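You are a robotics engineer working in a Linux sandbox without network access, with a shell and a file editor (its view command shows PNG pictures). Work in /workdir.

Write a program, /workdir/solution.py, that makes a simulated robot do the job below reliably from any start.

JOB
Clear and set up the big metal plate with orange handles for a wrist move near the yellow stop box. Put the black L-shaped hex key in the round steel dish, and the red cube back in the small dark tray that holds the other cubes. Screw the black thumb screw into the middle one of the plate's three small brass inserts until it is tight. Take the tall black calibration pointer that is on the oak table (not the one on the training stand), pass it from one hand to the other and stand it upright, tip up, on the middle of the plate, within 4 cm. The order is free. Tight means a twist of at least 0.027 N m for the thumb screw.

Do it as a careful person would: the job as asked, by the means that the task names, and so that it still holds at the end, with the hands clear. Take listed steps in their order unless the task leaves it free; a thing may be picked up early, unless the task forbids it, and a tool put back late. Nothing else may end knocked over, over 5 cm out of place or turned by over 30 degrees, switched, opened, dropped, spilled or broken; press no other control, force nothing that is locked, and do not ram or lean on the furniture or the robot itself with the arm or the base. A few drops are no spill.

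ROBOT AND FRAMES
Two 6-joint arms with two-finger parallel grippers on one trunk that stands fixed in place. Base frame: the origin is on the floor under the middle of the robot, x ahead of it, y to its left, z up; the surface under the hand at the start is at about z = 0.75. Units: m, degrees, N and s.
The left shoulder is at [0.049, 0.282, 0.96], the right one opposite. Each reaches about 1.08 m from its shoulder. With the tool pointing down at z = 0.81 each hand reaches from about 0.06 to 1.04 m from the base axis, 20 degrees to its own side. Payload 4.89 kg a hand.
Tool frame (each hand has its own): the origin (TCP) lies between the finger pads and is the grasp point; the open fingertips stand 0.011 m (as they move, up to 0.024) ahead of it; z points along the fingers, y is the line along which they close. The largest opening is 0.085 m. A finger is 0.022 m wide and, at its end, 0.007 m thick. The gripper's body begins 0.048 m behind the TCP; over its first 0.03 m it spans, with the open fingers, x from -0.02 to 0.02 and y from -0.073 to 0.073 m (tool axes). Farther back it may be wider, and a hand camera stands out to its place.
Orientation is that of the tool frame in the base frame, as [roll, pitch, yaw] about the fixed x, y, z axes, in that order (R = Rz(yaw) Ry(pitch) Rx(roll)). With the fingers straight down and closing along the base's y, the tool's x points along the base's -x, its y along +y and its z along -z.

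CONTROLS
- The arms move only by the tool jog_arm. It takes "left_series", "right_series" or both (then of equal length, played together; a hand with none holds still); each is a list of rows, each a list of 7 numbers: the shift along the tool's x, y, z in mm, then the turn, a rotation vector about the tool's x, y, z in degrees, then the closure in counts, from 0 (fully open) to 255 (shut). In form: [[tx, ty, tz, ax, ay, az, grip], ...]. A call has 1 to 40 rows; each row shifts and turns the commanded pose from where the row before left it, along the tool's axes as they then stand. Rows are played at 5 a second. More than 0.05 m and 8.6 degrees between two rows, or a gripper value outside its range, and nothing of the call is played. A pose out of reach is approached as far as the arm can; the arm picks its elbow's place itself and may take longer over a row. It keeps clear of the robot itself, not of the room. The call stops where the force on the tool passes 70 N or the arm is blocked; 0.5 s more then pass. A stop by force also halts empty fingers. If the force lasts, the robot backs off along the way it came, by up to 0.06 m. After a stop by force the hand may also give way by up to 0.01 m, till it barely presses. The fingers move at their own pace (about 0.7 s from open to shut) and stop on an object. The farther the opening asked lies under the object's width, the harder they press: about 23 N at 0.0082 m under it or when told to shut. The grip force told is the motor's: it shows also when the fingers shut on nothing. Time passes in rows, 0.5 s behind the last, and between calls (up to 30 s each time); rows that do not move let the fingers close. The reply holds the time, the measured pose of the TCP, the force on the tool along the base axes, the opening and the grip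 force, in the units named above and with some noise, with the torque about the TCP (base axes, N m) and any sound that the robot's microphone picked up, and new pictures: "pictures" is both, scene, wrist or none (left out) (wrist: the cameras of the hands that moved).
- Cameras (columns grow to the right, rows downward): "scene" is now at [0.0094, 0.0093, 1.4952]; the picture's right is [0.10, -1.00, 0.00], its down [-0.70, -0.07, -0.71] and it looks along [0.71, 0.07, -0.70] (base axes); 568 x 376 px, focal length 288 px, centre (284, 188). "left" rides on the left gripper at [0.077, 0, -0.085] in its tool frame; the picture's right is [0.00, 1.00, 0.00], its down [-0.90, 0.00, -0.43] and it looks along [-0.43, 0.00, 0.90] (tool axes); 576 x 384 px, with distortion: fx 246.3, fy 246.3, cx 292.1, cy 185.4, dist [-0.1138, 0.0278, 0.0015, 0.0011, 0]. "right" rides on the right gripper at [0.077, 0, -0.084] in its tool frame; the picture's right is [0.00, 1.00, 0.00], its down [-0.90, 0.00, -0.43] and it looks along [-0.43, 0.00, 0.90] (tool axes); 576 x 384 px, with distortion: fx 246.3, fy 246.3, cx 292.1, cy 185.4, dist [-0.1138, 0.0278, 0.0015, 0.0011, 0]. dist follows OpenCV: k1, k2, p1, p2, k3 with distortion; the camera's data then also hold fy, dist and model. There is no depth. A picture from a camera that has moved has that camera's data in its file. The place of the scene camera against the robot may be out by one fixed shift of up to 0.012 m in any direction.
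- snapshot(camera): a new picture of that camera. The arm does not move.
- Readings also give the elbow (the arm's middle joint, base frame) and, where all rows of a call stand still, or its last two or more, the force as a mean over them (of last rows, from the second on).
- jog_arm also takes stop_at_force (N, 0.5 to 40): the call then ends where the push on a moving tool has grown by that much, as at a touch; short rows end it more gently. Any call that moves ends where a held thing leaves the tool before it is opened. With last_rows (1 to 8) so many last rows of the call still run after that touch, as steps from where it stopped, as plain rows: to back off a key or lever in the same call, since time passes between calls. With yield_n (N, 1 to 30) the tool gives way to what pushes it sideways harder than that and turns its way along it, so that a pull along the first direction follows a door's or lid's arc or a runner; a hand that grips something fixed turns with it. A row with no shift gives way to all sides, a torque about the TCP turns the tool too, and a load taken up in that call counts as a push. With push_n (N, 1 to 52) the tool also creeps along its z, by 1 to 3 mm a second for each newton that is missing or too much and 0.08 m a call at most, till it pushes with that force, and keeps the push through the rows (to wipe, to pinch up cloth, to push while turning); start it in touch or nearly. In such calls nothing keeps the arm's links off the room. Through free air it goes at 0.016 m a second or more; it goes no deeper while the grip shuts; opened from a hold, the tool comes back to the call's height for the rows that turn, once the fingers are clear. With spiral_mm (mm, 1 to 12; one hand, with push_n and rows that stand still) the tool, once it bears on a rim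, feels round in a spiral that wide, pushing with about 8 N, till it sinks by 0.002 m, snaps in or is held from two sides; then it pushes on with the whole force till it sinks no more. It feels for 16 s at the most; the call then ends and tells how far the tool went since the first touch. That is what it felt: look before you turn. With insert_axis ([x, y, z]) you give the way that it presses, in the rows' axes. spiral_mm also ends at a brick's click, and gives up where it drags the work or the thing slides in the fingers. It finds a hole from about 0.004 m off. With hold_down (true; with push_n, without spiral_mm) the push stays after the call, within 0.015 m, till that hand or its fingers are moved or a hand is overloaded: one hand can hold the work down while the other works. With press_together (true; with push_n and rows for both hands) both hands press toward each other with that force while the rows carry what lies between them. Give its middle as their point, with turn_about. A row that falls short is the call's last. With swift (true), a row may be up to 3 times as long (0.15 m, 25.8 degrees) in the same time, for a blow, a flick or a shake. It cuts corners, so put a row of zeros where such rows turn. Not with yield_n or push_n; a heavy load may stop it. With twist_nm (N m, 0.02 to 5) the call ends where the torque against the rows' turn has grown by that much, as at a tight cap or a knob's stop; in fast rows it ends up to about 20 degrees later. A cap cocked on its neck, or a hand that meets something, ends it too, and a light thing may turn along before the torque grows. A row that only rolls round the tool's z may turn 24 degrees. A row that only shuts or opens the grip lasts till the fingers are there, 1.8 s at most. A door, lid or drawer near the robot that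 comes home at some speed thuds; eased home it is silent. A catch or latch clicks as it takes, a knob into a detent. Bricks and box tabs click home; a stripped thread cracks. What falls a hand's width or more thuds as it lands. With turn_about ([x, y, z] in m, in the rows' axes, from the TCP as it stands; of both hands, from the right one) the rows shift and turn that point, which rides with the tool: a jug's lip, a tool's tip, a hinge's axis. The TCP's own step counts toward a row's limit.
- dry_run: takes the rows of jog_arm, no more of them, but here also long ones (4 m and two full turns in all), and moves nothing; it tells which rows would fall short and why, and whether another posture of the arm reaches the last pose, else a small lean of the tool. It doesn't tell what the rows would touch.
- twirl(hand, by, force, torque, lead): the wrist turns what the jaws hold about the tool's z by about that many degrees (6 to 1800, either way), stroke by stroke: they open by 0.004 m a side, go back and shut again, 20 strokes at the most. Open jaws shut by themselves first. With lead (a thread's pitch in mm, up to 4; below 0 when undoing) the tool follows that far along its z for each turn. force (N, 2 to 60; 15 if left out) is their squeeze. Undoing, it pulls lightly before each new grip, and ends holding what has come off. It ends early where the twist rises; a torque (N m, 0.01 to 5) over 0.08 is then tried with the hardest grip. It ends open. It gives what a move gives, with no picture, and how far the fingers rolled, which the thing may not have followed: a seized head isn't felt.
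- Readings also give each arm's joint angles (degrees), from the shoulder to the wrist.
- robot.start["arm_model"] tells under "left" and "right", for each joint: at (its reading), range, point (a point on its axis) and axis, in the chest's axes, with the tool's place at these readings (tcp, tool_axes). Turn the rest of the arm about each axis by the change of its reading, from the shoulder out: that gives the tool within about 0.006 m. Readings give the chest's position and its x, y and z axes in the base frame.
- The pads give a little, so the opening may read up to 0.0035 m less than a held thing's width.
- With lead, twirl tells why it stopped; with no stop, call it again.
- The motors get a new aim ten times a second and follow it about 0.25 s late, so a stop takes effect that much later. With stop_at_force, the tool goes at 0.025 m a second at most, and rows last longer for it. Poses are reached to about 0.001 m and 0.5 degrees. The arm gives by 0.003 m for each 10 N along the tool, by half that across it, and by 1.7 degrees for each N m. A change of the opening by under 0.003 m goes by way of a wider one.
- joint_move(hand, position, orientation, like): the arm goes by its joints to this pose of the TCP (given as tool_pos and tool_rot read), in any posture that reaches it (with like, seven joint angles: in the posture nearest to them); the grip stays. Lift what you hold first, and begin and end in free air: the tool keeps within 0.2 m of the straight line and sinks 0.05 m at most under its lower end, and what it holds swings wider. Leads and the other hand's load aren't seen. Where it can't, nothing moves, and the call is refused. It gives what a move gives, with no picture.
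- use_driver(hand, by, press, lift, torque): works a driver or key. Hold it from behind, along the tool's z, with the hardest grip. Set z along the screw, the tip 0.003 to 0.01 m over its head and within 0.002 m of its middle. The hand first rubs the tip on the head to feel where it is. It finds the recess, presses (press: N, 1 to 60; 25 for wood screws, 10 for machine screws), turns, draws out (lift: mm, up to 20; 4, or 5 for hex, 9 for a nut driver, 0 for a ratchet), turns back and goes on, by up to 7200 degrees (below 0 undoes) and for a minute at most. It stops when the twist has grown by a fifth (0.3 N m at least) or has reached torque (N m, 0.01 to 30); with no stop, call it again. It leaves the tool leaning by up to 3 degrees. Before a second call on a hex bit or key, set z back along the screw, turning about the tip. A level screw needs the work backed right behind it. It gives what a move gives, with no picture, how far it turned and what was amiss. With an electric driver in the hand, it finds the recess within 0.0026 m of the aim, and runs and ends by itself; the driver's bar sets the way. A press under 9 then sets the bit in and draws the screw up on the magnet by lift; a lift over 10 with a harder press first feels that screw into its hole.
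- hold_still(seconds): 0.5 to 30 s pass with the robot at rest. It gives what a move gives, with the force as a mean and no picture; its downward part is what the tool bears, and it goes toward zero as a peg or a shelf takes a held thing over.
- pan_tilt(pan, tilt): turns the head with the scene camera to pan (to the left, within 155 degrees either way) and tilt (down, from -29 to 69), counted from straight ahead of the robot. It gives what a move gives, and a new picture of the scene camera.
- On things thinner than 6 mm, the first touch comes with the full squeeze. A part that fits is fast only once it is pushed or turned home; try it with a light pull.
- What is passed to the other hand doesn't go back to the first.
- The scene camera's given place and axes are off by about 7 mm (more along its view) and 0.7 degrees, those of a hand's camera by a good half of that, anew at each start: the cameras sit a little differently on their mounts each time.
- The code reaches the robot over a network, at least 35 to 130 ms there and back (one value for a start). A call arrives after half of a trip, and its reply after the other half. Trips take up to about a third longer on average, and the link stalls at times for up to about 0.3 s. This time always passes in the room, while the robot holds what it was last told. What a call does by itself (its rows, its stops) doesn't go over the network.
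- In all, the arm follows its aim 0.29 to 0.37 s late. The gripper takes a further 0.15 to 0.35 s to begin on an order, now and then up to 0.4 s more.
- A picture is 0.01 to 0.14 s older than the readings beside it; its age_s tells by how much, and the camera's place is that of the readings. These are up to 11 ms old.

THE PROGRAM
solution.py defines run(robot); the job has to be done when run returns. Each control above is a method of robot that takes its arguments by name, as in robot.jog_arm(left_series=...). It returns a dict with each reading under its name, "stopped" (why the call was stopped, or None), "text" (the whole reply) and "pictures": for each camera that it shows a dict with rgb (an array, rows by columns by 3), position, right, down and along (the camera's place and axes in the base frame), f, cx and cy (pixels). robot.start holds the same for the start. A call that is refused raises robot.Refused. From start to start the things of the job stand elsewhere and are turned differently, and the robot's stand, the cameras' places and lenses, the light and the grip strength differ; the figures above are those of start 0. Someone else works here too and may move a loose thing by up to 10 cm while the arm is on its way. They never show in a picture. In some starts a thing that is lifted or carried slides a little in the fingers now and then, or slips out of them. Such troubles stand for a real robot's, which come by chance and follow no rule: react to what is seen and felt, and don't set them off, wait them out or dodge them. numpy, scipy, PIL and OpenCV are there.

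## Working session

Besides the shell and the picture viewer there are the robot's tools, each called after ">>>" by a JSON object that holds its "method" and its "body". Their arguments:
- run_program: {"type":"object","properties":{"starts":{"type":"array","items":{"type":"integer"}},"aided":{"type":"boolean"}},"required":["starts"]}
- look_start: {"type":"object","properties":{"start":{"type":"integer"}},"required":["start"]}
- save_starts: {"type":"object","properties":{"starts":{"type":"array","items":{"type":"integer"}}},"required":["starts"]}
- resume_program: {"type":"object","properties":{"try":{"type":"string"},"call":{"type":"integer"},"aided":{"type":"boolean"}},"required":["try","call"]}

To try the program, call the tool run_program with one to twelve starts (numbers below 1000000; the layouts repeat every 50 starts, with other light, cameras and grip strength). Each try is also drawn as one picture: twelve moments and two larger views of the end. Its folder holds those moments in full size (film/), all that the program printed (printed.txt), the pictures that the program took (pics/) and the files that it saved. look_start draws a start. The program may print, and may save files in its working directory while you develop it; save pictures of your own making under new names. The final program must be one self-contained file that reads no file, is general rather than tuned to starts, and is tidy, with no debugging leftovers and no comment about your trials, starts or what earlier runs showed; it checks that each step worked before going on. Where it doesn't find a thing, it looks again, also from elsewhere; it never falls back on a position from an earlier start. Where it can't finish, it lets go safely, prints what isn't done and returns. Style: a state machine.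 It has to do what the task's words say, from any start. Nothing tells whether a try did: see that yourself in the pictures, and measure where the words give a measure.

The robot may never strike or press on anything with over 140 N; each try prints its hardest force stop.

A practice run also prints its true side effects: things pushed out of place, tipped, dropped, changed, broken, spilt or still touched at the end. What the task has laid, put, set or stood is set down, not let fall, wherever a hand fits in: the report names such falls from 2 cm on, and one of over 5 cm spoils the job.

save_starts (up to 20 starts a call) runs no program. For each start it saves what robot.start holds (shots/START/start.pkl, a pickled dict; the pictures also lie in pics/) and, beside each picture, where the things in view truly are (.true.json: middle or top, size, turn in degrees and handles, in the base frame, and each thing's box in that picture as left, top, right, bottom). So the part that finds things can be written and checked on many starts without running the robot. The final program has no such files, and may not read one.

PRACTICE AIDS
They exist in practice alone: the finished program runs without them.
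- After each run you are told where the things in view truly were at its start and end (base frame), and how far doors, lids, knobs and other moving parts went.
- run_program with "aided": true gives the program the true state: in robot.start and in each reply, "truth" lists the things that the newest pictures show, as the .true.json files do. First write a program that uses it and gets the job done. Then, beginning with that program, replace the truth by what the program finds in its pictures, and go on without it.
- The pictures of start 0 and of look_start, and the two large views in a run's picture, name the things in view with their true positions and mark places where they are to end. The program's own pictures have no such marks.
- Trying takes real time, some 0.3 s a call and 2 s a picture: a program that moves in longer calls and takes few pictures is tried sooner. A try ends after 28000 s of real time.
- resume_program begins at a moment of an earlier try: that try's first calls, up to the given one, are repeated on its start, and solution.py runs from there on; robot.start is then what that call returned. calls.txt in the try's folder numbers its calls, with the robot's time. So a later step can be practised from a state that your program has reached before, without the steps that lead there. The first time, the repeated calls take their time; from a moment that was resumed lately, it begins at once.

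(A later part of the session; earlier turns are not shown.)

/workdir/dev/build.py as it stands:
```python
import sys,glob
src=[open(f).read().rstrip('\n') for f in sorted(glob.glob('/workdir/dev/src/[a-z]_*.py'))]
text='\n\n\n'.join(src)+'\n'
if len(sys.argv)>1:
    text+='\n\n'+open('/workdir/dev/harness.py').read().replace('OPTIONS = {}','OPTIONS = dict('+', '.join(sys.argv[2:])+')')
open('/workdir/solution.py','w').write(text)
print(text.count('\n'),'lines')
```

```bash
cd /workdir && cat dev/src/a_geometry.py dev/src/b_shapes.py dev/src/c_vision.py
```

```text
"""Clears the fixture plate and sets it up for a wrist move.

The hex key goes into the dish, the red cube into the tray, the pointer from hand to hand onto
the middle of the plate and the thumb screw into the middle insert. Things are found by fitting
their known shapes to the pictures, and moves are checked against a model of arms and table.
Lengths are in metres and angles in degrees, except that shapes are drawn up in millimetres.
"""
import copy
import enum
import itertools
from dataclasses import dataclass, replace

import cv2
import numpy as np
from scipy import ndimage
from scipy.optimize import least_squares
from scipy.spatial.distance import cdist
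from scipy.spatial.transform import Rotation


class Setback(Exception):
    """A step did not work out; the state machine recovers and tries again."""


FAILURES = (Setback, ValueError, IndexError)   # the last two: a picture that cannot be evaluated


# ------------------------------------------------------------------------------------ geometry

UP = np.array([0.0, 0.0, 1.0])
norm, inverse = np.linalg.norm, np.linalg.inv


def frame(position=(0, 0, 0), yaw=0.0, pitch=0.0, roll=0.0):
    """Rigid transform as a 4 x 4 matrix; arrays of arguments give a stack of them."""
    angles = np.stack(np.broadcast_arrays(roll, pitch, yaw), axis=-1)
    result = np.tile(np.eye(4), angles.shape[:-1] + (1, 1))
    result[..., :3, :3] = Rotation.from_euler("xyz", angles, degrees=True).as_matrix()
    result[..., :3, 3] = position
    return result


def carry(transform, points):
    """Points of a frame, expressed in that frame's parent."""
    points = np.asarray(points, float)
    if transform.ndim == 2:
        return points @ transform[:3, :3].T + transform[:3, 3]
    return points @ transform[:, :3, :3].transpose(0, 2, 1) + transform[:, None, :3, 3]


FREE = np.eye(6)   # twists: shifts of a millimetre along x, y, z and turns of a degree about them
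ON_GROUND = FREE[[0, 1, 5]]


def twisted(pose, twist):
    result = frame(pose[:3, 3] + twist[:3] / 1000)
    result[:3, :3] = Rotation.from_rotvec(twist[3:], degrees=True).as_matrix() @ pose[:3, :3]
    return result


def wrap(angle):
    return (angle + 180) % 360 - 180


def heading(vector):
    return np.degrees(np.arctan2(vector[1], vector[0]))


def compass(yaw):
    """Level unit vector with this heading."""
    return np.array([np.cos(np.radians(yaw)), np.sin(np.radians(yaw)), 0.0])


def grid(xs, ys):
    return np.stack(np.meshgrid(xs, ys, indexing="ij"), axis=-1).reshape(-1, 2)


def level(flat, height=0.0):
    """Points in space from points in the plane."""
    return np.column_stack([flat, np.full(len(flat), height)])


def box(xs, ys, zs):
    return np.array(list(itertools.product(xs, ys, zs))) / 1000


def rod(start, end, radius, end_radius=None, sides=20):
    """Corners of a prism or cone between two points."""
    start, end = np.array(start, float), np.array(end, float)
    axis = (end - start) / norm(end - start)
    first = np.cross(axis, UP) if abs(axis[2]) < 0.9 else np.array([1.0, 0.0, 0.0])
    angles = np.arange(sides) * 2 * np.pi / sides
    ring = np.outer(np.cos(angles), first) + np.outer(np.sin(angles), np.cross(axis, first))
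    return np.vstack([start + radius * ring, end + (end_radius or radius) * ring]) / 1000


def border(flat_parts, parts, spacing, gap):
    """Samples the outline that convex parts have together in a flat picture of them.

    Gives the points on the parts, their outward normals in the picture and their parts' numbers.
    """
    flat_parts = [flat.astype(np.float32) for flat in flat_parts]
    hulls = [cv2.convexHull(flat, returnPoints=False)[:, 0] for flat in flat_parts]
    points, normals, owners = [], [], []
    for number, (part, flat, hull) in enumerate(zip(parts, flat_parts, hulls)):
        ring = np.append(hull, hull[0])
        sides = np.diff(flat[ring], axis=0)
        way = np.append(0, np.cumsum(norm(sides, axis=1)))
        count = int(np.clip(way[-1] / spacing, 12, 90))
        at = (np.arange(count) + 0.5) * way[-1] / count
        side = sides[np.searchsorted(way, at) - 1]
        normal = side[:, ::-1] * [1, -1] / norm(side, axis=1, keepdims=True)
        both = np.hstack([part, flat])[ring]
        samples = np.column_stack([np.interp(at, way, column) for column in both.T])
        others = [flat_parts[i][hulls[i]] for i in range(len(parts)) if i != number]
        free = [all(cv2.pointPolygonTest(other, tuple(spot), False) < 0 for other in others)
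                for spot in samples[:, 3:] + gap * normal]
        points.append(samples[free, :3])
        normals.append(normal[free])
        owners.append(np.full(sum(free), number))
    return np.vstack(points), np.vstack(normals), np.concatenate(owners)


# -------------------------------------------------------------------------------------- things

TABLE_TOP = 0.75
PLATE_HEIGHT = 0.032
PLATE_HALF = np.array([0.249, 0.398])
INSERT_ROW = np.array([-0.178, -0.063, PLATE_HEIGHT])   # the middle insert, in the plate's frame
INSERT_SPACING = 0.08
DISH_FLOOR, DISH_RADIUS = 0.014, 0.074
TRAY_FLOOR, TRAY_INNER_HALF = 0.003, np.array([0.039, 0.058])
CUBE_SIDE = 0.03
SCREWED_IN_HEIGHT = 0.022


class Thing:
    """A rigid thing made of convex parts, and where it was last seen.

    `seen` are the parts that stand out in `tint`, `solid` those that a hand can run into.
    `stances` names the ways it can rest, each as (pitch, roll, yaws that look different).
    `sure` is the least score of a fit that counts as a sighting. A `loose` thing may have fallen
    onto something and lie propped up.
    """

    def __init__(self, name, tint, seen, solid=None, stances=None, sure=0.62, loose=False):
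        self.name, self.tint, self.seen, self.sure, self.loose = name, tint, seen, sure, loose
        self.solid = solid or seen
        self.stances = stances or {"upright": (0, 0, [0])}
        self.pose, self.stance, self.propped = None, "upright", False
        self.middle = np.zeros(3)   # the point of it that is put on a goal
        self.ambiguous = False      # it looks much the same in all its stances

    @property
    def position(self):
        return self.pose[:3, 3]

    @property
    def yaw(self):
        ahead, left = self.pose[:3, :2].T
        return heading(ahead) if abs(ahead[2]) < 0.7 else heading(left) - 90

    @property
    def top(self):
        """The direction, in its own frame, that points up when it rests in its stance."""
        return self.resting(self.stance)[2, :3]

    def resting(self, stance):
        """Its pose when it rests in this stance at the origin."""
        pitch, roll, _ = self.stances[stance]
        tipped = frame(pitch=pitch, roll=roll)
        return frame(-carry(tipped, np.vstack(self.solid))[:, 2].min() * UP) @ tipped

    def parts(self):
        return [] if self.pose is None else [carry(self.pose, part) for part in self.solid]

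    def bonus(self, view, pose):
        """Evidence for a pose that the outline does not give."""
        return 0.0


class Screw(Thing):
    """Only the knob is dark; the steel shank shows as a streak that is unlike both its sides."""

    def bonus(self, view, pose):
        heights, radii = np.array([[-10, -13, -17, -19, -21], [6, 6, 2, 2, 2]])[..., None] / 1000
        sight = (view.pose - pose)[:3, 3]
        across = np.cross(pose[:3, 2], sight)
        offsets = radii * [-1, 1, -0.6, 0, 0.6] + [-0.003, 0.003, 0, 0, 0]
        shank = carry(pose, heights * UP)[:, None]
        pixels = view.project(shank + offsets[..., None] * across / norm(across))
        knob = [carry(pose, self.seen[0])] if sight @ pose[:3, 2] > 0 else []
        shown = np.isfinite(view.sample(view.masked(view.tints["dark"], knob), pixels[:, 2:]))
        colours = np.stack([view.sample(view.rgb[..., i], pixels) for i in range(3)], axis=-1) + 20
        unlike = np.abs(np.log(colours[:, 2:, None] / colours[:, None, :2])).max(axis=3).min(axis=2)
        streak = np.nan_to_num(unlike * shown).max(axis=1)[shown.any(axis=1)]
        return 0.06 * ((streak / 0.3).clip(0, 1) - 0.6).sum()


def make_things():
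    def turns(span, step):
        return np.arange(0, span, step)

    corners = list(itertools.product((-237, 237), (-229, 229)))
    handles = [box((x - 11, x + 11), np.add(y, ys), zs) for x, y in corners
               for ys, zs in [((-58, 58), (57, 71)), ((-67, -48), (32, 62)), ((48, 67), (32, 62))]]
    posts = [box((x - 11, x + 11), (y - 68, y + 68), (32, 71)) for x, y in corners]
    stop_box = box((-208, -136), (171, 243), (62, 96))
    cord = box((-205, -140), (259, 440), (32, 42))
    plate = Thing("plate", "vivid", [stop_box] + handles,
                  [box((-249, 249), (-398, 398), (0, 32)), box((-208, -136), (171, 259), (32, 100)),
                   rod((-172, 207, 96), (-172, 207, 132), 22), cord] + posts,
                  {"upright": (0, 0, turns(360, 2))})
    wall = [carry(frame(yaw=yaw), box((62, 75), (-19, 19), (0, 42))) for yaw in turns(360, 30)]
    dish = Thing("dish", "steel", [rod((0, 0, 41), (0, 0, 42), 75.3, sides=48)], wall)
    tray = Thing("tray", "dark", [box((-42, 42), (-61, 61), (0, 16))],
                 [box((-42, 42), (-61, 61), (0, 16)), box((-35, 35), (-54, 54), (3, 33))],
                 {"upright": (0, 0, turns(180, 6))})
    arms = [rod((-56, 0, 0), (28, 0, 0), 2.9, sides=6), rod((36, 8, 0), (36, 33, 0), 2.9, sides=6)]
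    bend = np.vstack([arms[0][6:], arms[1][:6], rod((33, 2, 0), (34, 3, 0), 2.9, sides=6)])
    key = Thing("hex key", "dark", arms + [bend], None,
                {"upright": (0, 0, turns(360, 5)), "flipped": (0, 180, turns(360, 5)),
                 "hooked": (-10, -90, turns(360, 5))}, loose=True)
    key.middle = np.array([-0.01, 0.0165, 0])
    cube = Thing("red cube", "red", [box(*[(-15, 15)] * 3)], None,
                 {"upright": (0, 0, turns(90, 15))}, sure=0.45, loose=True)
    knob = rod((0, 0, -6.5), (0, 0, 6.5), 11.7)
    screw = Screw("thumb screw", "dark", [knob],
                  [knob, rod((0, 0, -15), (0, 0, -6.5), 6), rod((0, 0, -22.5), (0, 0, -15), 2)],
                  {"upright": (0, 0, [0]), "head down": (180, 0, [0]),
                   "lying": (90, 0, turns(360, 20)), "leaning": (58.8, 0, turns(360, 30))})
    screw.ambiguous = True
    stem = np.vstack([rod((0, 0, 6), (0, 0, 122), 7.2), rod((0, 0, 122), (0, 0, 137), 7.2, 1)])
    pointer = Thing("pointer", "dark", [box((-28, 28), (-28, 28), (0, 6)), stem], None,
                    {"upright": (0, 0, turns(90, 10)), "lying": (100.5, 0, turns(360, 5))},
                    loose=True)
    return plate, dish, tray, key, cube, screw, pointer


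def finger_reach(opening):
    """How far the fingertips stand ahead of the TCP."""
    return np.interp(opening, [0.02, 0.031, 0.052, 0.07, 0.085], [24, 23.3, 20.5, 16, 11]) / 1000


def finger_parts(opening):
    """Pads, fingers and links of a gripper as six-sided solids in the tool frame."""
    inner, tip = 500 * opening, 1000 * finger_reach(opening)
    sections = [[(11, inner, inner + 6.5, tip), (11, inner, inner + 6.5, tip - 6)],
                [(11, inner, inner + 12.5, tip - 6), (12, inner, inner + 18, tip - 38)],
                [(16, inner, inner + 22, tip - 42), (20, 6 + inner / 5, 58 + inner / 3, -66)]]
    return [np.vstack([box((-x, x), (side * near, side * far), [z]) for x, near, far, z in pair])
            for side in (1, -1) for pair in sections]


PALM = box((-22, 22), (-36, 36), (-80, -58))


# -------------------------------------------------------------------------------------- vision

def camera_pose(picture):
    pose = np.eye(4)
    pose[:3] = np.column_stack([picture[key] for key in ("right", "down", "along", "position")])
    return pose


class View:
    """A picture without its lens distortion. In each of its tints one kind of thing is dark."""

    def __init__(self, picture, pose, covers=()):
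        self.lens = np.array([[picture["f"], 0, picture["cx"]],
                              [0, picture.get("fy", picture["f"]), picture["cy"]], [0, 0, 1.0]])
        rgb = np.ascontiguousarray(picture["rgb"][..., :3])
        if picture.get("dist") is not None:
            rgb = cv2.undistort(rgb, self.lens, np.array(picture["dist"], float))
        self.covers = list(covers)
        self.stand_at(pose)
        self.rgb = cv2.GaussianBlur(rgb.astype(np.float32), (0, 0), 0.6)
        red, green, blue = (self.rgb + 8).transpose(2, 0, 1)
        pale = (self.rgb.min(axis=2) + 8) / (self.rgb.max(axis=2) + 8)
        self.tints = {"dark": red,
                      "red": np.clip(np.maximum(green, blue) / red, 0.3, 0.75) - 0.2,
                      "vivid": np.minimum(pale, 0.45),
                      "steel": np.clip((red - blue) / (red + 20), 0.15, 0.4)}

    def stand_at(self, pose):
        self.pose, self.matrix = pose, self.lens @ inverse(pose)[:3]

    def project(self, points):
        image = np.asarray(points) @ self.matrix[:, :3].T + self.matrix[:, 3]
        return image[..., :2] / np.maximum(image[..., 2:], 0.01)

    def scale(self, point):
        """Pixels to a metre at this point."""
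        return self.lens[0, 0] / norm(point - self.pose[:3, 3])

    def masked(self, image, covers=()):
        """A copy of an image with NaN where the fingers or other known parts are in the way."""
        hidden = np.zeros(image.shape, np.uint8)
        for part in self.covers + list(covers):
            if (part @ self.matrix[2, :3] + self.matrix[2, 3]).max() > 0.01:
                hull = cv2.convexHull(np.round(self.project(part)).astype(np.int32))
                cv2.fillConvexPoly(hidden, hull, 1)
        return np.where(cv2.dilate(hidden, np.ones((5, 5), np.uint8)), np.nan, image)

    @staticmethod
    def sample(image, pixels, order=1):
        return ndimage.map_coordinates(image, np.moveaxis(pixels[..., ::-1], -1, 0), order=order,
                                       cval=np.nan)


def contrast(inner, outer):
    """1 where the inside is at most half as bright as the outside, 0 where they are alike."""
    return np.clip(2 * (outer - inner) / outer, -0.5, 1)


def search(view, image, thing, stances, spots, variety):
    """Rough poses of a thing that rests on one of the ground spots, the likeliest first.

    Up to `variety` differently turned ones are given for one place and stance.
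    """
    guesses = []
    for stance in stances:
        rest, yaws = thing.resting(stance), thing.stances[stance][2]
        parts = [carry(rest, part) for part in thing.seen]
        anchor = parts[0].mean(axis=0)
        halves = np.array([min(cv2.minAreaRect(1000 * part[:, :2].astype(np.float32))[1]) / 2000
                           for part in parts])
        centres = spots + anchor[2] * UP
        middle = view.sample(image, view.project(centres), 0)
        centres, middle = centres[np.isfinite(middle)], middle[np.isfinite(middle)]
        if not len(centres):
            continue
        gap = (2.5 / view.scale(np.median(centres, axis=0)) + 0.002
               + 0.3 * min(np.ptp(parts[0][:, 2]), 0.03))
        ring = np.array([compass(yaw) for yaw in range(0, 360, 45)]) * (1.5 * halves[0] + gap)
        around = view.sample(image, view.project(centres[:, None] + ring), 0)
        promise = np.nan_to_num(contrast(middle[:, None], around), nan=0.5).mean(axis=1)
        centres = centres[np.argsort(-promise)[:min((promise > 0.3).sum(), 60000 // len(yaws))]]

        points, normals, owners = border([1000 * part[:, :2] for part in parts], parts, 15, 4)
        points[:, 2] = [parts[owner][:, 2].mean() for owner in owners]
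        outward = level(normals)
        probes = np.stack([points - outward * np.minimum(halves[owners], gap)[:, None],
                           points + outward * gap]) - anchor
        for yaw in yaws:
            places = centres[:, None, None] + carry(frame(yaw=yaw), probes)
            inner, outer = view.sample(image, view.project(places), 0).transpose(1, 0, 2)
            scores = np.nan_to_num(contrast(inner, outer), nan=0.3).mean(axis=1)
            turned = frame(yaw=yaw) @ frame(-anchor) @ rest
            guesses += [(scores[i], stance, centres[i], frame(centres[i]) @ turned)
                        for i in np.argsort(-scores)[:12] if scores[i] > 0.35]
    chosen = []
    for _, stance, centre, pose in sorted(guesses, key=lambda guess: -guess[0]):
        rivals = [other for other in chosen if other[0] == stance]
        likeness = [pose[:3, :2].ravel() @ other[2][:3, :2].ravel()
                    for other in rivals if norm(centre - other[1]) < 0.025]
        is_new = len(likeness) < variety and max(likeness, default=0) < 1.85
        if is_new and len(rivals) < variety + 4:
            chosen.append((stance, centre, pose))
    return [(stance, pose) for stance, _, pose in chosen]


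def edges(view, image, thing, pose, reach):
    """Outline points of a thing, and how far out and how strong the edge found at each is."""
    parts = [carry(pose, part) for part in thing.seen]
    points, normals, owners = border([view.project(part) for part in parts], parts, 3, 2)
    steps = np.arange(-reach - 2.5, reach + 2.6, 0.5)
    pixels = view.project(points)
    profiles = view.sample(image, pixels[:, None] + steps[:, None] * normals[:, None])
    visible = np.isfinite(profiles[:, np.abs(steps) <= 3]).all(axis=1)
    windows = np.lib.stride_tricks.sliding_window_view(profiles[visible], 11, axis=1)
    steps = steps[5:-5]
    strength = np.nan_to_num(contrast(windows[..., :6].min(axis=2), windows[..., 5:].max(axis=2)))
    slope = np.nan_to_num(windows[..., 6] - windows[..., 4]).clip(0) * strength.clip(0) ** 2
    best = (slope * np.exp(-0.5 * (steps / reach) ** 2)).argmax(axis=1)
    weights = slope ** 2 * (np.abs(steps - steps[best, None]) <= 1) + 1e-12
    shifts = weights @ steps / weights.sum(axis=1)
    return (points[visible], normals[visible], owners[visible], shifts,
            strength[np.arange(len(best)), best].clip(0), visible.mean())


def fit(sights, thing, pose, freedoms, slack=0.008, in_sight=0.75):
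    """Slides a thing's outline onto the edges in some (view, image) pairs; gives pose and score.

    `freedoms` are the twists by which the thing can move. The score suffers where less than the
    share `in_sight` of the outline can be seen.
    """
    scale = sights[0][0].scale(pose[:3, 3])
    for reach in np.round([max(3, slack * scale), max(3, slack * scale / 2), 3, 3]):
        rows = []
        for view, image in sights:
            points, normals, _, shifts, strength, _ = edges(view, image, thing, pose, reach)
            own, before = carry(inverse(pose), points), view.project(points)
            moved = np.array([view.project(carry(twisted(pose, twist), own)) for twist in freedoms])
            rows.append((((moved - before) * normals).sum(axis=2).T, shifts, strength))
        slopes, shifts, strength = map(np.concatenate, zip(*rows))
        change = np.zeros(len(freedoms))
        for _ in range(6):
            weights = strength ** 2 / (1 + ((slopes @ change - shifts) / (reach / 3)) ** 2)
            change = np.linalg.solve(slopes.T * weights @ slopes + 0.03 * np.eye(len(freedoms)),
                                     slopes.T * weights @ shifts)
        pose = twisted(pose, change @ freedoms)
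    return pose, np.mean([match(*sight, thing, pose, in_sight) for sight in sights])


def match(view, image, thing, pose, in_sight):
    """How well the outline of a thing, and that of its worst part, lie on edges: from 0 to 1."""
    points, _, owners, shifts, strength, share = edges(view, image, thing, pose, 3)
    if len(points) < 8:
        return 0.0
    size = np.ptp(np.vstack(thing.seen), axis=0).max()
    tolerance = 1.5 + view.scale(pose[:3, 3]) * (0.0003 + 0.01 * size)
    agreement = strength * np.exp(-(shifts / tolerance) ** 2)
    each = [agreement[owners == owner].mean() for owner in set(owners)
            if (owners == owner).sum() > 7]
    score = 0.7 * agreement.mean() + 0.3 * min(each, default=agreement.mean())
    return score * min(1.0, share / in_sight)


def brass_map(view, spots):
    """How much yellower than its surroundings the plate is at each spot of a patch."""
    red, _, blue = view.rgb.transpose(2, 0, 1)
    yellow = (red - blue) / (cv2.blur(red, (15, 15)) + 20)
    values = view.sample(view.masked(yellow), view.project(spots))
    seen = values[np.isfinite(values)]
    return np.nan_to_num(values - (np.median(seen) if len(seen) else 0))


def patch(centre, yaw, half, step):
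    """Square of level points around a centre, as rows and columns."""
    offsets = np.arange(-half, half + step / 2, step)
    points = carry(frame(centre, yaw), level(grid(offsets, offsets)))
    return points.reshape(len(offsets), len(offsets), 3)


def colourfulness(view, centre):
    """How strongly coloured the picture is about a point, from 0 to 1."""
    pixels = view.project(patch(centre, 0, 0.008, 0.002))
    vividness = (view.rgb.max(axis=2) - view.rgb.min(axis=2)) / (view.rgb.max(axis=2) + 30)
    return np.nan_to_num(view.sample(vividness, pixels), nan=0.3).mean()


def find_insert_row(view, plate):
    """The middle one of three brass rings in a row, near where the plate's pose puts it."""
    spots = patch(carry(plate, INSERT_ROW), heading(plate[:, 0]), 0.06, 0.002)
    rings = []
    for place in (-1, 0, 1):
        brass = brass_map(view, spots + place * INSERT_SPACING * plate[:3, 1])
        brass = ndimage.gaussian_filter(brass, 1)
        spot = brass - ndimage.grey_opening(brass, 9)
        rings.append(ndimage.maximum_filter(spot, 5) if place else spot)
    score = np.min(rings, axis=0)
    return spots.reshape(-1, 3)[score.argmax()] if score.max() > 0.06 else None


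def find_ring(view, guess):
    """Pixel of the dark bore of the brass ring near a point, or None."""
    spots = patch(guess, 0, 0.022, 0.0005)
    brass = brass_map(view, spots)
    blob = ndimage.gaussian_filter(brass, 5) - ndimage.gaussian_filter(brass, 12)
    blob[norm(spots - guess, axis=2) > 0.016] = 0
    if blob.max() < 0.04:
        return None
    centre = spots.reshape(-1, 3)[blob.argmax()]
    light = view.sample(view.masked(view.tints["dark"]), view.project(spots))
    for radius in (0.0045, 0.004, 0.004):
        inside = norm(spots - centre, axis=2) < radius
        bore = (np.percentile(light[inside], 60) - light[inside]).clip(0)
        if not bore.max() > 0.15 * light[inside].max():
            return None
        centre = bore @ spots[inside] / bore.sum()
    return view.project(centre)


def adjust(sightings, row, yaw):
    """Solves for a hand camera's mount and the row of inserts from rings seen in many views.

    A sighting is (view, ring number, pixel). Gives the mount's correction, the middle insert, the
    plate's yaw and the sightings' errors in pixels.
    """
    def unpack(x):
        correction = frame(x[:3] * 0.004, *x[3:6] * 0.5)
        return correction, row + x[6:9] * [0.02, 0.02, 0.001], yaw + 3 * x[9]

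    def errors(x):
        correction, middle, turn = unpack(x)
        result = []
        for view, number, pixel in sightings:
            point = middle + number * INSERT_SPACING * compass(turn + 90)
            image = view.lens @ carry(inverse(view.pose @ correction), point)
            result.append(image[:2] / image[2] - pixel)
        return np.array(result)

    best = least_squares(lambda x: np.append(errors(x) / 0.3, x), np.zeros(10), loss="soft_l1").x
    return *unpack(best), norm(errors(best), axis=1)
```

```bash
cd /workdir && cat dev/src/d_scene.py dev/src/e_arm.py
```

```text
# --------------------------------------------------------------------------------------- scene

WORK_AREA = np.array([[-0.72, -0.66], [0.249, 0.398]])   # the plate and the table before it
BESIDE_WORK_AREA = [box((-260, 500), (-1400, -430), (0, 240)),
                    box((-800, -260), (-1400, -690), (0, 200))]
FAINT, CLEAR = 0.42, 0.88   # scores of a fit that is just worth following, and of a doubtless one
TRUNK = [box((-400, 165), (-600, 600), (0, 815)), box((-400, 70), (-80, 80), (0, 1700))]


class Scene:
    """What is known of the table and the things on it."""

    def __init__(self):
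        self.things = make_things()
        self.plate, self.dish, self.tray = self.things[:3]
        self.key, self.cube, self.screw, self.pointer = self.things[3:]

    @property
    def table(self):
        return TABLE_TOP if self.plate.pose is None else self.plate.position[2]

    @property
    def insert(self):
        return carry(self.plate.pose, INSERT_ROW)

    @staticmethod
    def within(thing, spots, half):
        """Which spots lie in a rectangle, or a circle, about a thing's middle."""
        spots = np.atleast_2d(spots)[:, :2]
        if thing.pose is None:
            return np.zeros(len(spots), bool)
        local = (spots - thing.position[:2]) @ thing.pose[:2, :2]
        return (np.abs(local) < half).all(axis=1) if np.ndim(half) else norm(local, axis=1) < half

    def ground(self, spots):
        """The points of table, plate, dish or tray that lie under these spots."""
        heights = np.select([self.within(self.plate, spots, PLATE_HALF),
                             self.within(self.dish, spots, DISH_RADIUS),
                             self.within(self.tray, spots, TRAY_INNER_HALF)],
                            [PLATE_HEIGHT, DISH_FLOOR, TRAY_FLOOR], 0.0)
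        return np.column_stack([np.atleast_2d(spots)[:, :2], self.table + heights])

    def in_work_area(self, spots):
        local = (spots[:, :2] - self.plate.position[:2]) @ self.plate.pose[:2, :2]
        beside = (local[:, 0] > -PLATE_HALF[0]) & (local[:, 1] < -PLATE_HALF[1])
        return ((local > WORK_AREA[0]) & (local < WORK_AREA[1])).all(axis=1) & ~beside

    def places(self, thing, near, radius):
        """Ground spots on which to look for a thing."""
        step = 0.006 if thing in (self.plate, self.dish, self.tray) else 0.003
        offsets = np.arange(-radius, radius, step)
        spots = near[:2] + grid(offsets, offsets)
        if thing is not self.plate:
            spots = spots[self.in_work_area(spots)]
        if thing in (self.dish, self.tray):
            spots = spots[~self.within(self.plate, spots, PLATE_HALF + 0.03)]
        if thing in (self.plate, self.dish, self.tray):
            return level(spots, self.table)
        return self.ground(spots)

    def sights(self, views, thing, pose=None):
        """The views, each with its image in the thing's tint.

        Left out is what could be taken for the thing, and the dish if it may overhang this pose.
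        """
        others = {self.plate: [], self.cube: [],
                  self.dish: [self.tray, self.pointer, self.screw, self.cube]}.get(
            thing, [self.tray, self.pointer, self.screw, self.key, self.cube])
        covers = [part for other in others if other is not thing for part in other.parts()]
        if thing is not self.plate:
            covers += self.plate.parts()[0 if thing is self.dish else 1:]
        if pose is not None and self.dish.pose is not None:
            if carry(pose, np.vstack(thing.solid))[:, 2].max() < self.table + DISH_FLOOR:
                covers.append(carry(self.dish.pose, self.dish.seen[0]))
        return [(view, view.masked(view.tints[thing.tint], covers)) for view in views]

    def spot(self, views, thing, near, radius):
        """Looks for a thing around a point, and notes its likeliest pose; gives the score of that.

        A single view tells little about height, so a thing that seems propped up needs more views.
        """
        if not views:
            return 0.0
        sights, spots, fits = self.sights(views, thing), self.places(thing, near, radius), []
        stances = [stance for stance in thing.stances if stance != "hooked" or len(views) > 1]
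        for stance, guess in search(*sights[0], thing, stances, spots, 3 * len(views)):
            pose, score = fit(self.sights(views, thing, guess), thing, guess, ON_GROUND)
            score += np.mean([thing.bonus(view, pose) for view in views])
            fits.append((score, pose, stance, False))
        fits.sort(key=lambda found: -found[0])
        if fits and fits[0][0] < CLEAR and thing.loose and views[0].scale(near) > 700:
            nearer = [frame(share * (views[0].pose - guess)[:3, 3]) @ guess
                      for _, guess, _, _ in fits[:4 * len(views)] for share in (0, 0.07, 0.14)]
            fits += self.propped_fits(sights, thing, nearer)
        score, *best = max(fits, key=lambda found: found[0], default=[0])
        if score > FAINT:
            thing.pose, thing.stance, thing.propped = best
        return score

    def propped_fits(self, sights, thing, guesses):
        """Fits in which a thing is clearly off the ground, by as much as things near it allow."""
        own = np.vstack(thing.solid)
        for guess in guesses:
            pose, score = fit(sights, thing, guess, FREE, 0.012)
            stance = max(thing.stances, key=lambda name: thing.resting(name)[2, :3] @ pose[2, :3])
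            points = carry(pose, own)
            heights = points[:, 2] - self.ground(points)[:, 2].min()
            rise = np.abs(heights - carry(thing.resting(stance), own)[:, 2]).max()
            if 0.008 < rise < 0.09 and heights.min() > -0.008:
                yield score - 0.08, pose, stance, True

    def track(self, view, thing):
        """Whether a thing is still about where it was; sharpens its pose if so."""
        sights = self.sights([view], thing, thing.pose)
        unmoved = match(*sights[0], thing, thing.pose, in_sight=0.4)
        pose, score = fit(sights, thing, thing.pose, ON_GROUND, slack=0.004, in_sight=0.4)
        if score > max(FAINT, unmoved - 0.05):
            thing.pose = pose
        return max(score, unmoved) > FAINT

    def is_free(self, spot, thing):
        """Whether there is level ground all round a spot, with nothing but this thing near."""
        ring = self.ground([spot + 0.06 * compass(yaw) for yaw in range(0, 360, 45)])
        posts = self.posts([thing])
        return np.ptp(ring[:, 2]) == 0 and gaps(spot, posts[posts[:, -1] > spot[2] + 0.002]) > 0.065

    def posts(self, without=()):
        """Everything in the way as upright boxes: middle, cosine, sine, half sizes and top."""
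        parts = TRUNK + [box((0, 2000), (-2000, 2000), [1000 * self.table])]
        if self.plate.pose is not None:
            parts += [carry(self.plate.pose, part) for part in BESIDE_WORK_AREA]
        parts += [part for thing in self.things if thing not in without for part in thing.parts()]
        posts = []
        for part in parts:
            middle, size, angle = cv2.minAreaRect(1000 * part[:, :2].astype(np.float32))
            posts.append([*np.divide(middle, 1000), *compass(angle)[:2], *np.divide(size, 2000),
                          part[:, 2].max()])
        return np.array(posts)


# ---------------------------------------------------------------------------------------- arms
# A tool pose is (x, y, z, yaw, lean): the fingers close along a level line, and lean from straight
# down towards the heading `yaw`. At a positive lean the camera is under the hand.

MARGIN = 0.025   # the room that a move keeps wherever it can
HAND_BALLS = np.array([[0, 0, -90, 42], [0, 0, -140, 46], [82, 0, -98, 23], [50, 0, -112, 22],
                       [-40, 0, -92, 24], [-40, 0, -122, 24]]) / 1000   # middle and radius


def tool_frame(pose):
    pose = np.asarray(pose, float)
    return frame(pose[..., :3], pose[..., 3], 180 - pose[..., 4])


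def tool_pose(tool):
    lean = np.degrees(np.arctan2(-tool[2, 0], -tool[2, 2]))
    return np.array([*tool[:3, 3], heading(tool[:, 1]) - 90, lean])


def shifted(pose, shift):
    return pose + np.append(shift, [0, 0])


def raised(pose, height):
    return shifted(pose, height * UP)


def backed(pose, distance):
    return shifted(pose, -distance * tool_frame(pose)[:3, 2])


def aimed(point, yaw, lean, offset):
    """The tool pose that has a point at this offset in its own frame."""
    pose = np.array([*point, yaw, lean])
    return shifted(pose, -tool_frame(pose)[:3, :3] @ offset)


def steps(corners, stride, turn=7.5):
    """Poses along straight legs between corners, each within one row of the one before."""
    poses = []
    for start, end in zip(corners, corners[1:]):
        change = end - start
        count = int(np.ceil(max(norm(change[:3]) / stride, norm(change[3:]) / turn)))
        poses += list(np.linspace(start, end, count + 1)[1:])
    return poses or [corners[-1]]


def gaps(points, posts):
    """How far each point is from the nearest post."""
    x, y, z = np.moveaxis(points[..., None].astype(np.float32), -2, 0)
    middle_x, middle_y, cosine, sine, half_x, half_y, top = posts.astype(np.float32).T
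    along = np.abs((x - middle_x) * cosine + (y - middle_y) * sine) - half_x
    across = np.abs((y - middle_y) * cosine - (x - middle_x) * sine) - half_y
    return np.maximum(np.maximum(along, across), z - top).min(axis=-1)


def squeeze(room, least=0.001):
    """The cost of having only this much room at some poses."""
    if room.min() < least:
        return np.inf
    return 10 * (MARGIN - room).clip(0).sum() + 200 * (0.003 - room).clip(0).sum()


def cheapest(options, surcharge):
    """The best of some (cost, option) pairs, or None. Surcharges are only worked out as needed."""
    best, lowest = None, np.inf
    for cost, option in sorted(options, key=lambda pair: pair[0]):
        if cost >= lowest:
            break
        cost += surcharge(option)
        if cost < lowest:
            best, lowest = option, cost
    return best


class Arm:
    """Where an arm's links are for given frames of its tool, with the elbow up."""

    def __init__(self, start, side):
        model = start["arm_model"][side]
        points, axes = np.array(model["point"]), np.array(model["axis"])
        self.sign = 1 if side == "left" else -1
        self.base = points[0] @ np.array(start["chest axes"]) + start["chest position"]
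        self.upper, self.fore = norm(np.cross(points[[3, 4]] - points[[1, 3]], axes[1]), axis=1)
        self.offset = abs((points[5] - points[0]) @ axes[1])
        self.wrist = abs((points[6] - points[5]) @ axes[5])
        self.flange = abs((model["tcp"] - points[5]) @ axes[6])

    def solve(self, tools):
        """Gives the slack in the joints, the tool's yaw, and middles and radii of the arm's balls.

        The slack is told as a length. The yaw is counted so that a turn from one to another stays
        in the last joint's range.
        """
        fingers, back = tools[:, :3, 2], -tools[:, :3, 0]
        centre = tools[:, :3, 3] - self.flange * fingers
        radius = norm((centre - self.base)[:, :2], axis=1)
        swing = (heading((centre - self.base).T)
                 + self.sign * np.degrees(np.arcsin((self.offset / radius).clip(max=1))))
        across = frame(yaw=swing)[:, :3, 1]
        link = np.cross(across, fingers)
        spread = norm(link, axis=1)
        link /= -spread[:, None]
        roll = np.degrees(np.arctan2((np.cross(back, link) * fingers).sum(axis=1),
                                     (back * link).sum(axis=1)))
        inward = -self.sign * self.offset * across
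        wrist = centre - self.wrist * link - inward
        span = norm(wrist - self.base, axis=1, keepdims=True)
        along = (span ** 2 + self.upper ** 2 - self.fore ** 2) / (2 * span)
        aside = np.sqrt((self.upper ** 2 - along ** 2).clip(0))
        line = (wrist - self.base) / span
        elbow = self.base + along * line + aside * np.cross(line, across)

        forearm = [elbow + share * (wrist - elbow) for share in np.linspace(1, 0, 6)]
        upper_arm = [self.base + inward + share * (elbow - self.base) for share in (0.4, 0.7, 1)]
        links = np.stack(forearm + upper_arm + [wrist + inward, centre], axis=1)
        hand = carry(tools, HAND_BALLS[:, :3])
        radii = np.append([0.05] * 5 + [0.065] * 4 + [0.055] * 2, HAND_BALLS[:, 3])
        folded = norm(hand[:, :, None] - links[:, None, :5], axis=-1) - HAND_BALLS[:, 3:] - 0.036
        slack = np.min([2.5 * (self.upper + self.fore - 0.01 - span[:, 0]), span[:, 0] - 0.17,
                        radius - 0.23, 0.0025 * (171 - np.abs(roll)), 0.4 * (spread - 0.52),
                        folded.min(axis=(1, 2))], axis=0)
        return slack, swing + roll, np.concatenate([links, hand], axis=1), radii
```

```bash
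cd /workdir && cat dev/src/f_hand.py
```

```text
# --------------------------------------------------------------------------------------- grips

@dataclass(frozen=True)
class Grip:
    """A way to take hold of a thing; lengths in millimetres."""
    width: float                  # of the thing between the pads
    dip: float                    # of the fingers' lowest corner under the point
    reach: float                  # of leaning fingertips past the point
    point: tuple = (0, 0, 0)      # in the thing's frame
    headings: tuple = tuple(range(0, 360, 20))   # towards which the fingers lean, from the thing's
    leans: tuple = (0,)
    sides: tuple = (1, -1)        # the camera is under the hand (1) or on top of it (-1)
    spare: float = 18             # extra opening on the way in
    release: float = 18           # extra opening on the way out
    slide: float = 8              # how far the thing can slide down and still be held
    tip: float = 0                # by how much the hand tips back before it sets the thing down
    becomes: str = "upright"      # the stance that the thing then has
    on_ground: bool = False       # the fingertips feel for the ground before they close
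    aside: float = 0              # how far the pads stay short of the point
    leeway: float = 4.5           # by how much the width may be out
    interim: bool = False         # the thing has to be set down and taken anew
    cost: float = 0

    def manners(self):
        return [(turn, lean, side) for turn, lean in itertools.product(self.headings, self.leans)
                for side in (self.sides if lean else [1])]

    def pose(self, thing, turn, lean, side):
        """The tool pose that takes a thing in one of these manners."""
        yaw = thing.yaw + turn
        lean -= np.degrees(np.arcsin(compass(yaw) @ thing.pose[:3, :3] @ thing.top))
        sine = np.sin(np.radians(lean))
        tips = (self.reach * sine - self.aside) * compass(yaw) + (11 * abs(sine) - self.dip) * UP
        return aimed(carry(thing.pose, np.divide(self.point, 1000)) + tips / 1000,
                     yaw + 90 * (1 - side), side * lean, finger_reach(self.width / 1000) * UP)


def makeshift(grip, **changes):
    """A grip that is only good for moving a thing to where it is easier to take."""
    return replace(grip, **{"cost": 1, "interim": True, "tip": 0, **changes})


def rough(width, dip, **changes):
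    """A last resort in a tight corner: the fingers pinch the thing whichever way they fit in."""
    return makeshift(Grip(width, dip, reach=0, headings=tuple(range(0, 360, 10)), spare=22, aside=5,
                          leeway=12), cost=2, **changes)


KEY_GRIP = Grip(5.5, dip=2.5, reach=19, headings=(0, 180), leans=(0, 12, 25), spare=16, release=14,
                slide=16, on_ground=True)
KEY_GRIPS = [KEY_GRIP, replace(KEY_GRIP, point=(-35, 0, 0), cost=0.1),
             makeshift(KEY_GRIP, point=(16, 0, 0)),
             makeshift(KEY_GRIP, point=(-51, 0, 0), reach=11, leans=(0, 20, 35, 50), spare=10),
             makeshift(KEY_GRIP, point=(36, 22, 0), headings=(90, 270), leans=(0, 12, 25, 35))]
CUBE_GRIP = Grip(30, dip=-2.5, reach=11, headings=(0, 90, 180, 270), leans=(0, 12, 24, 36),
                 release=4.5, slide=11.5)
KNOB_GRIP = Grip(23.4, dip=8, reach=11, leans=(0, 15, 30))
FALLEN_KNOB_GRIP = Grip(23.4, dip=10, reach=3.5, headings=(180,), leans=(35, 45, 55), tip=90)
TWIRLING_GRIP = Grip(23.4, dip=10.5, reach=0, headings=tuple(range(0, 360, 45)))
HIGH_GRIP = Grip(14.4, dip=25, reach=24, point=(0, 0, 100), leans=(42,), sides=(1,), spare=26,
                 release=26, slide=30)
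LOW_GRIP = replace(HIGH_GRIP, dip=23, point=(0, 0, 40), leans=(55,), sides=(-1,),
                   headings=tuple(range(0, 360, 10)))
TOP_GRIP = replace(HIGH_GRIP, dip=18, leans=(0,), cost=1)
LYING_GRIP = replace(HIGH_GRIP, dip=16, reach=12, point=(0, 0, 48), headings=(180,), leans=(45,),
                     sides=(1, -1), tip=100.5)
GRIPS = {
    ("hex key", "upright"): KEY_GRIPS,
    ("hex key", "flipped"): [replace(grip, becomes="flipped") for grip in KEY_GRIPS],
    ("hex key", "hooked"): [replace(grip, becomes="hooked") for grip in KEY_GRIPS[:-1]],
    ("red cube", "upright"): [CUBE_GRIP, rough(34, dip=-2.5)],
    ("thumb screw", "upright"): [KNOB_GRIP, rough(24, dip=8)],
    ("thumb screw", "leaning"): [
        replace(FALLEN_KNOB_GRIP, dip=11, reach=8, leans=(30, 40, 50), tip=58.8),
        makeshift(FALLEN_KNOB_GRIP, headings=(0, 180), leans=(0, 20), becomes="leaning"),
        rough(24, dip=6.5, point=(0, 0, -8), becomes="leaning")],
    ("thumb screw", "lying"): [
        FALLEN_KNOB_GRIP,
        makeshift(FALLEN_KNOB_GRIP, dip=9, headings=(0, 180), leans=(0, 20), becomes="lying"),
        rough(24, dip=9, point=(0, 0, -8), becomes="lying")],
    ("thumb screw", "head down"): [
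        Grip(23.4, dip=5, reach=5, leans=(45,), tip=90, becomes="lying", interim=True),
        rough(24, dip=5, becomes="head down")],
    ("pointer", "upright"): [LOW_GRIP, replace(HIGH_GRIP, cost=1), TOP_GRIP],
    ("pointer", "lying"): [
        LYING_GRIP,
        makeshift(LYING_GRIP, dip=13, headings=(0, 180), leans=(0, 20, 35), becomes="lying"),
        makeshift(KEY_GRIP, dip=6, reach=8, point=(-19, 0, 3), headings=(90, 270),
                  leans=(0, 15, 30), on_ground=False, becomes="lying", cost=2)],
}


# --------------------------------------------------------------------------------------- hands

FULL_OPENING = 0.085
CRUISE_HEIGHT = 0.185   # of an empty hand over the table: above everything that stands on it
HOVER = 0.11            # from how far back along the fingers a hand comes in
PARKED = np.array([0.38, 0.52, 1.1, 0, 0])
FILLING = np.array([np.kron(np.kron([1 - z, z], [1 - x, x]), [1 - y, y]) for z, x, y in
                    itertools.product(np.linspace(0, 1, 4), (0, 0.5, 1), np.linspace(0, 1, 4))])


class Link:
    """The robot and its latest readings."""

    def __init__(self, robot):
        self.robot, self.readings = robot, dict(robot.start)

    def call(self, control, **arguments):
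        try:
            reply = getattr(self.robot, control)(**arguments)
        except self.robot.Refused as refusal:
            raise Setback(f"{control} was refused: {refusal}") from refusal
        self.readings.update(reply)
        return reply


class Hand:
    """One arm with its gripper and camera, and what it holds."""

    def __init__(self, link, scene, side):
        self.link, self.scene, self.side = link, scene, side
        self.arm = Arm(link.readings, side)
        self.other = None
        self.offset = np.zeros(3)                  # by which the arm misreads its tool's place
        self.mount = inverse(self.tool) @ camera_pose(link.readings["pictures"][side])
        self.berth = PARKED * [1, self.arm.sign, 1, 1, 1]
        self.opening = FULL_OPENING
        self.held = self.grip = self.hold = None   # the thing, how it is held, its pose in the tool
        self.carrying_lean = 0                     # the lean at which it can be set down
        self.way_out = None                        # where a straight move leads back into the open
        self.goal, self.shunned = None, []         # where it last went; goals that led to trouble
        self.resume()

    def reading(self, name):
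        return self.link.readings[f"{self.side}_{name}"]

    @property
    def tool(self):
        return frame(self.reading("tool_pos") + self.offset, *self.reading("tool_rot")[::-1])

    @property
    def held_at(self):
        """Where the TCP is in the frame of the load."""
        return inverse(self.hold)[:3, 3]

    @property
    def parked(self):
        return norm(self.pose[:3] - self.berth[:3]) < 0.02

    def correct(self, correction, offset):
        """Takes over what a calibration has found for the camera's mount and the readings."""
        self.mount, self.offset = self.mount @ correction, offset
        self.aim = frame(offset) @ self.aim

    def resume(self):
        """Carries on from where the tool is, after a call that did not run as commanded."""
        self.aim, self.bias = self.tool, np.zeros(3)
        self.pose = self.unwound(tool_pose(self.aim))

    def unwound(self, pose):
        yaw = self.arm.solve(tool_frame([pose]))[1][0]
        return np.array([*pose[:3], yaw + wrap(pose[3] - yaw), pose[4]])

    def room(self, poses, posts, opening=None, floor=None, other=None, empty=False):
        """The least gap or slack at each pose, with the other hand parked or at the pose `other`.

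        Fingers and load may touch things up to a `floor`. Without one, a load needs room to slide.
        """
        tools = tool_frame(poses)
        slack, _, balls, radii = self.arm.solve(tools)
        fingers = [FILLING @ part for part in finger_parts(opening or self.opening)]
        points = carry(tools, np.vstack(fingers))
        if self.held and not empty:
            load = np.vstack([[*part, part.mean(axis=0)] for part in self.held.solid])
            sag = 0 if floor else self.grip.slide / 1000
            points = np.concatenate([points, carry(tools @ self.hold, load) - sag * UP], axis=1)
        room = [slack, (gaps(balls, posts) - radii).min(axis=1),
                gaps(points, posts[posts[:, -1] > (floor or 0) + 0.002]).min(axis=1)]
        others, sizes = self.other.bulk(self.other.berth if other is None else other)
        for own, own_radii in ((balls, radii), (points[:, ::5], 0)):
            distances = (cdist(own.reshape(-1, 3), others) - sizes).min(axis=1)
            room.append((distances.reshape(len(tools), -1) - own_radii).min(axis=1))
        for place in self.shunned:
            apart = (norm(tools[:, :3, 3] - place[:3, 3], axis=1)
                     + 0.05 * norm(tools[:, :3, :3] - place[:3, :3], axis=(1, 2)))
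            room.append(np.where(apart < 0.015, 0.005, np.inf))
        return np.min(room, axis=0)

    def bulk(self, pose):
        """Middles and radii of balls that take in the arm, the fingers and the load at a pose."""
        tools = tool_frame([pose])
        _, _, balls, radii = self.arm.solve(tools)
        ends = [[0, 0, 0], [0, 0.04, -0.045], [0, -0.04, -0.045]]
        ends += [self.hold[:3, 3]] if self.held else []
        return np.vstack([balls[0], carry(tools[0], ends)]), np.append(radii, [0.04] * len(ends))

    def play(self, poses, rest=1, pictures="none", **options):
        """Runs the tool through these poses. Gives the last reply."""
        closure = int(round(255 * (1 - self.opening / FULL_OPENING)))
        rows = []
        for self.pose in poses:
            target = tool_frame(shifted(self.pose, self.bias))
            change, self.aim = inverse(self.aim) @ target, target
            turn = Rotation.from_matrix(change[:3, :3]).as_rotvec(degrees=True)
            rows.append([*(1000 * change[:3, 3]).tolist(), *turn.tolist(), closure])
        rows += [[0] * 6 + [closure]] * rest
        for first in range(0, len(rows), 40):
            series = {f"{self.side}_series": rows[first:first + 40]}
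            try:
                reply = self.link.call("jog_arm", pictures=pictures, **series, **options)
            except Setback:
                self.resume()
                raise
            if reply["stopped"]:
                break
        missed = inverse(self.aim) @ self.tool
        short = norm(missed[:3, 3]) > 0.015 or np.trace(missed[:3, :3]) < 2.995
        if reply["stopped"] or short or "push_n" in options:
            self.resume()
        self.check_hold()
        if poses and (reply["stopped"] or short) and not options:
            raise Setback(f"the {self.side} hand fell short: {reply['stopped'] or 'out of reach'}")
        return reply

    def move(self, goal):
        self.play(steps([self.pose, self.near(goal)], 0.03))

    def feel(self, goal, stride=0.002, force=3):
        """Moves gently; tells whether it was stopped by a touch."""
        poses = steps([self.pose, self.near(goal)], stride)
        return bool(self.play(poses, stop_at_force=force)["stopped"])

    def near(self, goal):
        return np.array([*goal[:3], self.pose[3] + wrap(goal[3] - self.pose[3]), goal[4]])

    def settle(self):
        """Takes out the arm's small lasting error."""
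        for _ in range(3):
            error = self.pose[:3] - self.tool[:3, 3]
            if norm(error) < 0.0008:
                break
            self.bias = self.bias + error * (1 if norm(error) > 0.002 else 0.6)
            self.play([self.pose])

    def travel(self, goal, opening=None, alone=True):
        """Goes to a pose by the lowest and straightest way that has room."""
        if alone:
            self.other.park()
        self.opening, self.goal = opening or self.opening, goal
        ends = [self.pose, self.unwound(goal)]
        lowest = min(ends[0][2], ends[1][2]) if self.held else self.scene.table + CRUISE_HEIGHT
        sideways = compass(heading(ends[1] - ends[0]) + 90)
        options = []
        for rise, pull in itertools.product(np.arange(0, 0.3, 0.03), (0, 0.06, 0.15, 0.3)):
            bends = []
            for end in ends:
                inward = [0.55, 0.15 * self.arm.sign] - end[:2]
                inward *= min(1.0, pull / (norm(inward) + 1e-9))
                bends.append(shifted(end, [*inward, max(0.0, lowest + rise - end[2])]))
            middles = [(0.02, np.append(bends[0][:3], bends[1][3:])),
                       (0.02, np.append(bends[1][:3], bends[0][3:]))]
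            middles += [(0.3 * abs(swerve), shifted(np.mean(bends, axis=0), swerve * sideways))
                        for swerve in ((0, 0.07, -0.07, 0.14, -0.14) if self.held else [0])]
            options += [(rise + pull / 2 + cost, [ends[0], bends[0], middle, bends[1], ends[1]])
                        for cost, middle in middles]
        posts = self.scene.posts([self.held])
        clutter = posts[posts[:, 4:6].max(axis=1) < 0.1]

        def room_of(corners):
            return self.room(steps(corners, 0.03), posts, other=self.other.pose)

        def surcharge(corners):
            """Besides room, a load wants open ground under it, in case it should fall."""
            cost = squeeze(room_of(corners), -np.inf)
            if self.held:
                loads = tool_frame(steps(corners[1:-1], 0.02, 90)) @ self.hold
                cost += (0.05 - gaps(loads[:, :3, 3] * [1, 1, 0], clutter)).clip(0, 0.03).sum()
            return cost

        corners = cheapest(options, surcharge)
        self.bias = np.zeros(3)
        poses = steps(corners, 0.03 if self.held else 0.043)
        if room_of(corners).min() > 0:
            self.play(poses, rest=2)
        elif self.play(poses, rest=2, stop_at_force=4)["stopped"]:
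            raise Setback(f"the {self.side} hand met something on a tight way")

    def park(self):
        if not self.parked:
            self.withdraw()
            self.travel(self.berth, alone=False)
            self.goal = None

    def withdraw(self):
        """Goes back into the open the way it came."""
        way_out, self.way_out = self.way_out, None
        if way_out is not None:
            self.move(way_out)

    def view(self, of_load=False):
        picture = self.play([], pictures="wrist")["pictures"][self.side]
        gripper = finger_parts(self.reading("gripper_width")) + [PALM]
        covers = [carry(self.tool, part) for part in gripper]
        covers += self.held.parts() if self.held and not of_load else []
        return View(picture, self.tool @ self.mount, covers)

    def inspect(self):
        """Notes how the load has slid and tilted in the fingers; tells whether that is clear."""
        view, thing = self.view(of_load=True), self.held
        image = view.masked(view.tints[thing.tint])
        fits = [fit([(view, image)], thing, frame(-sag / 1000 * UP) @ thing.pose, FREE, 0.008, 0.3)
                for sag in np.arange(0, self.grip.slide, 5)]
        pose, score = max(fits, key=lambda pair: pair[1])
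        if score > thing.sure:
            thing.pose, self.hold = pose, inverse(self.tool) @ pose
        return score > thing.sure

    def open_to(self, opening):
        self.opening = opening
        self.play([])

    def take(self, thing, grip):
        """Closes on a thing, gently at first."""
        self.hold = inverse(self.tool) @ thing.pose
        self.hold[1, 3] -= carry(self.hold, np.divide(grip.point, 1000))[1]
        for opening in (grip.width + 3, grip.width - 1.5, 0):
            self.open_to(opening / 1000)
        if not self.feels(grip):
            self.open_to((grip.width + grip.spare) / 1000)
            raise Setback(f"the {self.side} hand missed the {thing.name}")
        top = self.hold[:3, :3] @ thing.top
        level_lean = np.degrees(np.arctan2(-top[0], -top[2]))
        self.carrying_lean = level_lean - grip.tip * np.sign(self.pose[4])
        self.held, self.grip, thing.stance = thing, grip, grip.becomes

    def feels(self, grip):
        excess = 1000 * self.reading("gripper_width") - grip.width
        return -min(grip.leeway, grip.width / 2) < excess < grip.leeway

    def check_hold(self):
        if self.held:
            self.held.pose = self.tool @ self.hold
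            if not self.feels(self.grip):
                thing, self.held = self.held, None
                under = self.scene.ground(thing.position)[0]
                thing.pose = frame(under) @ thing.resting(thing.stance)
                self.open_to((self.grip.width + self.grip.release) / 1000)
                self.link.call("hold_still", seconds=2)
                raise Setback(f"the {thing.name} slipped out of the {self.side} hand")

    def let_go(self, distance=HOVER):
        """Opens, and leaves backwards along the fingers."""
        self.held = None
        self.open_to((self.grip.width + self.grip.release) / 1000)
        self.way_out = backed(self.pose, distance)
        self.play(steps([self.pose, backed(self.pose, 0.03)], 0.01), rest=0)
        self.withdraw()

    def put_down(self):
        """Lowers the load where it is until it touches, and lets go."""
        if self.reading("force")[2] < 4:
            self.feel(raised(self.pose, self.scene.table - self.pose[2]))
        self.let_go()

    def resting(self, spot, yaw):
        """The tool pose at which the load rests on a spot."""
        pose = np.array([0, 0, 0, yaw, self.carrying_lean])
        placed = tool_frame(pose) @ self.hold
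        lowest = carry(placed, np.vstack(self.held.solid))[:, 2].min()
        return shifted(pose, spot - [*carry(placed, self.held.middle)[:2], lowest])
```

```bash
cd /workdir && cp -r dev/src dev/src_022 && python3 dev/build.py dev notwirl=1 "drop=['hex key','red cube','thumb screw','pointer']" times=1 seed=5 && tail -3 solution.py
```

```text
1865 lines
        log('END cpu',time.process_time())
        for e in PICS: e[2]['rgb']=cv2.imencode('.png',e[2]['rgb'])[1]
        pickle.dump(PICS,open('log.pkl','wb'))
```

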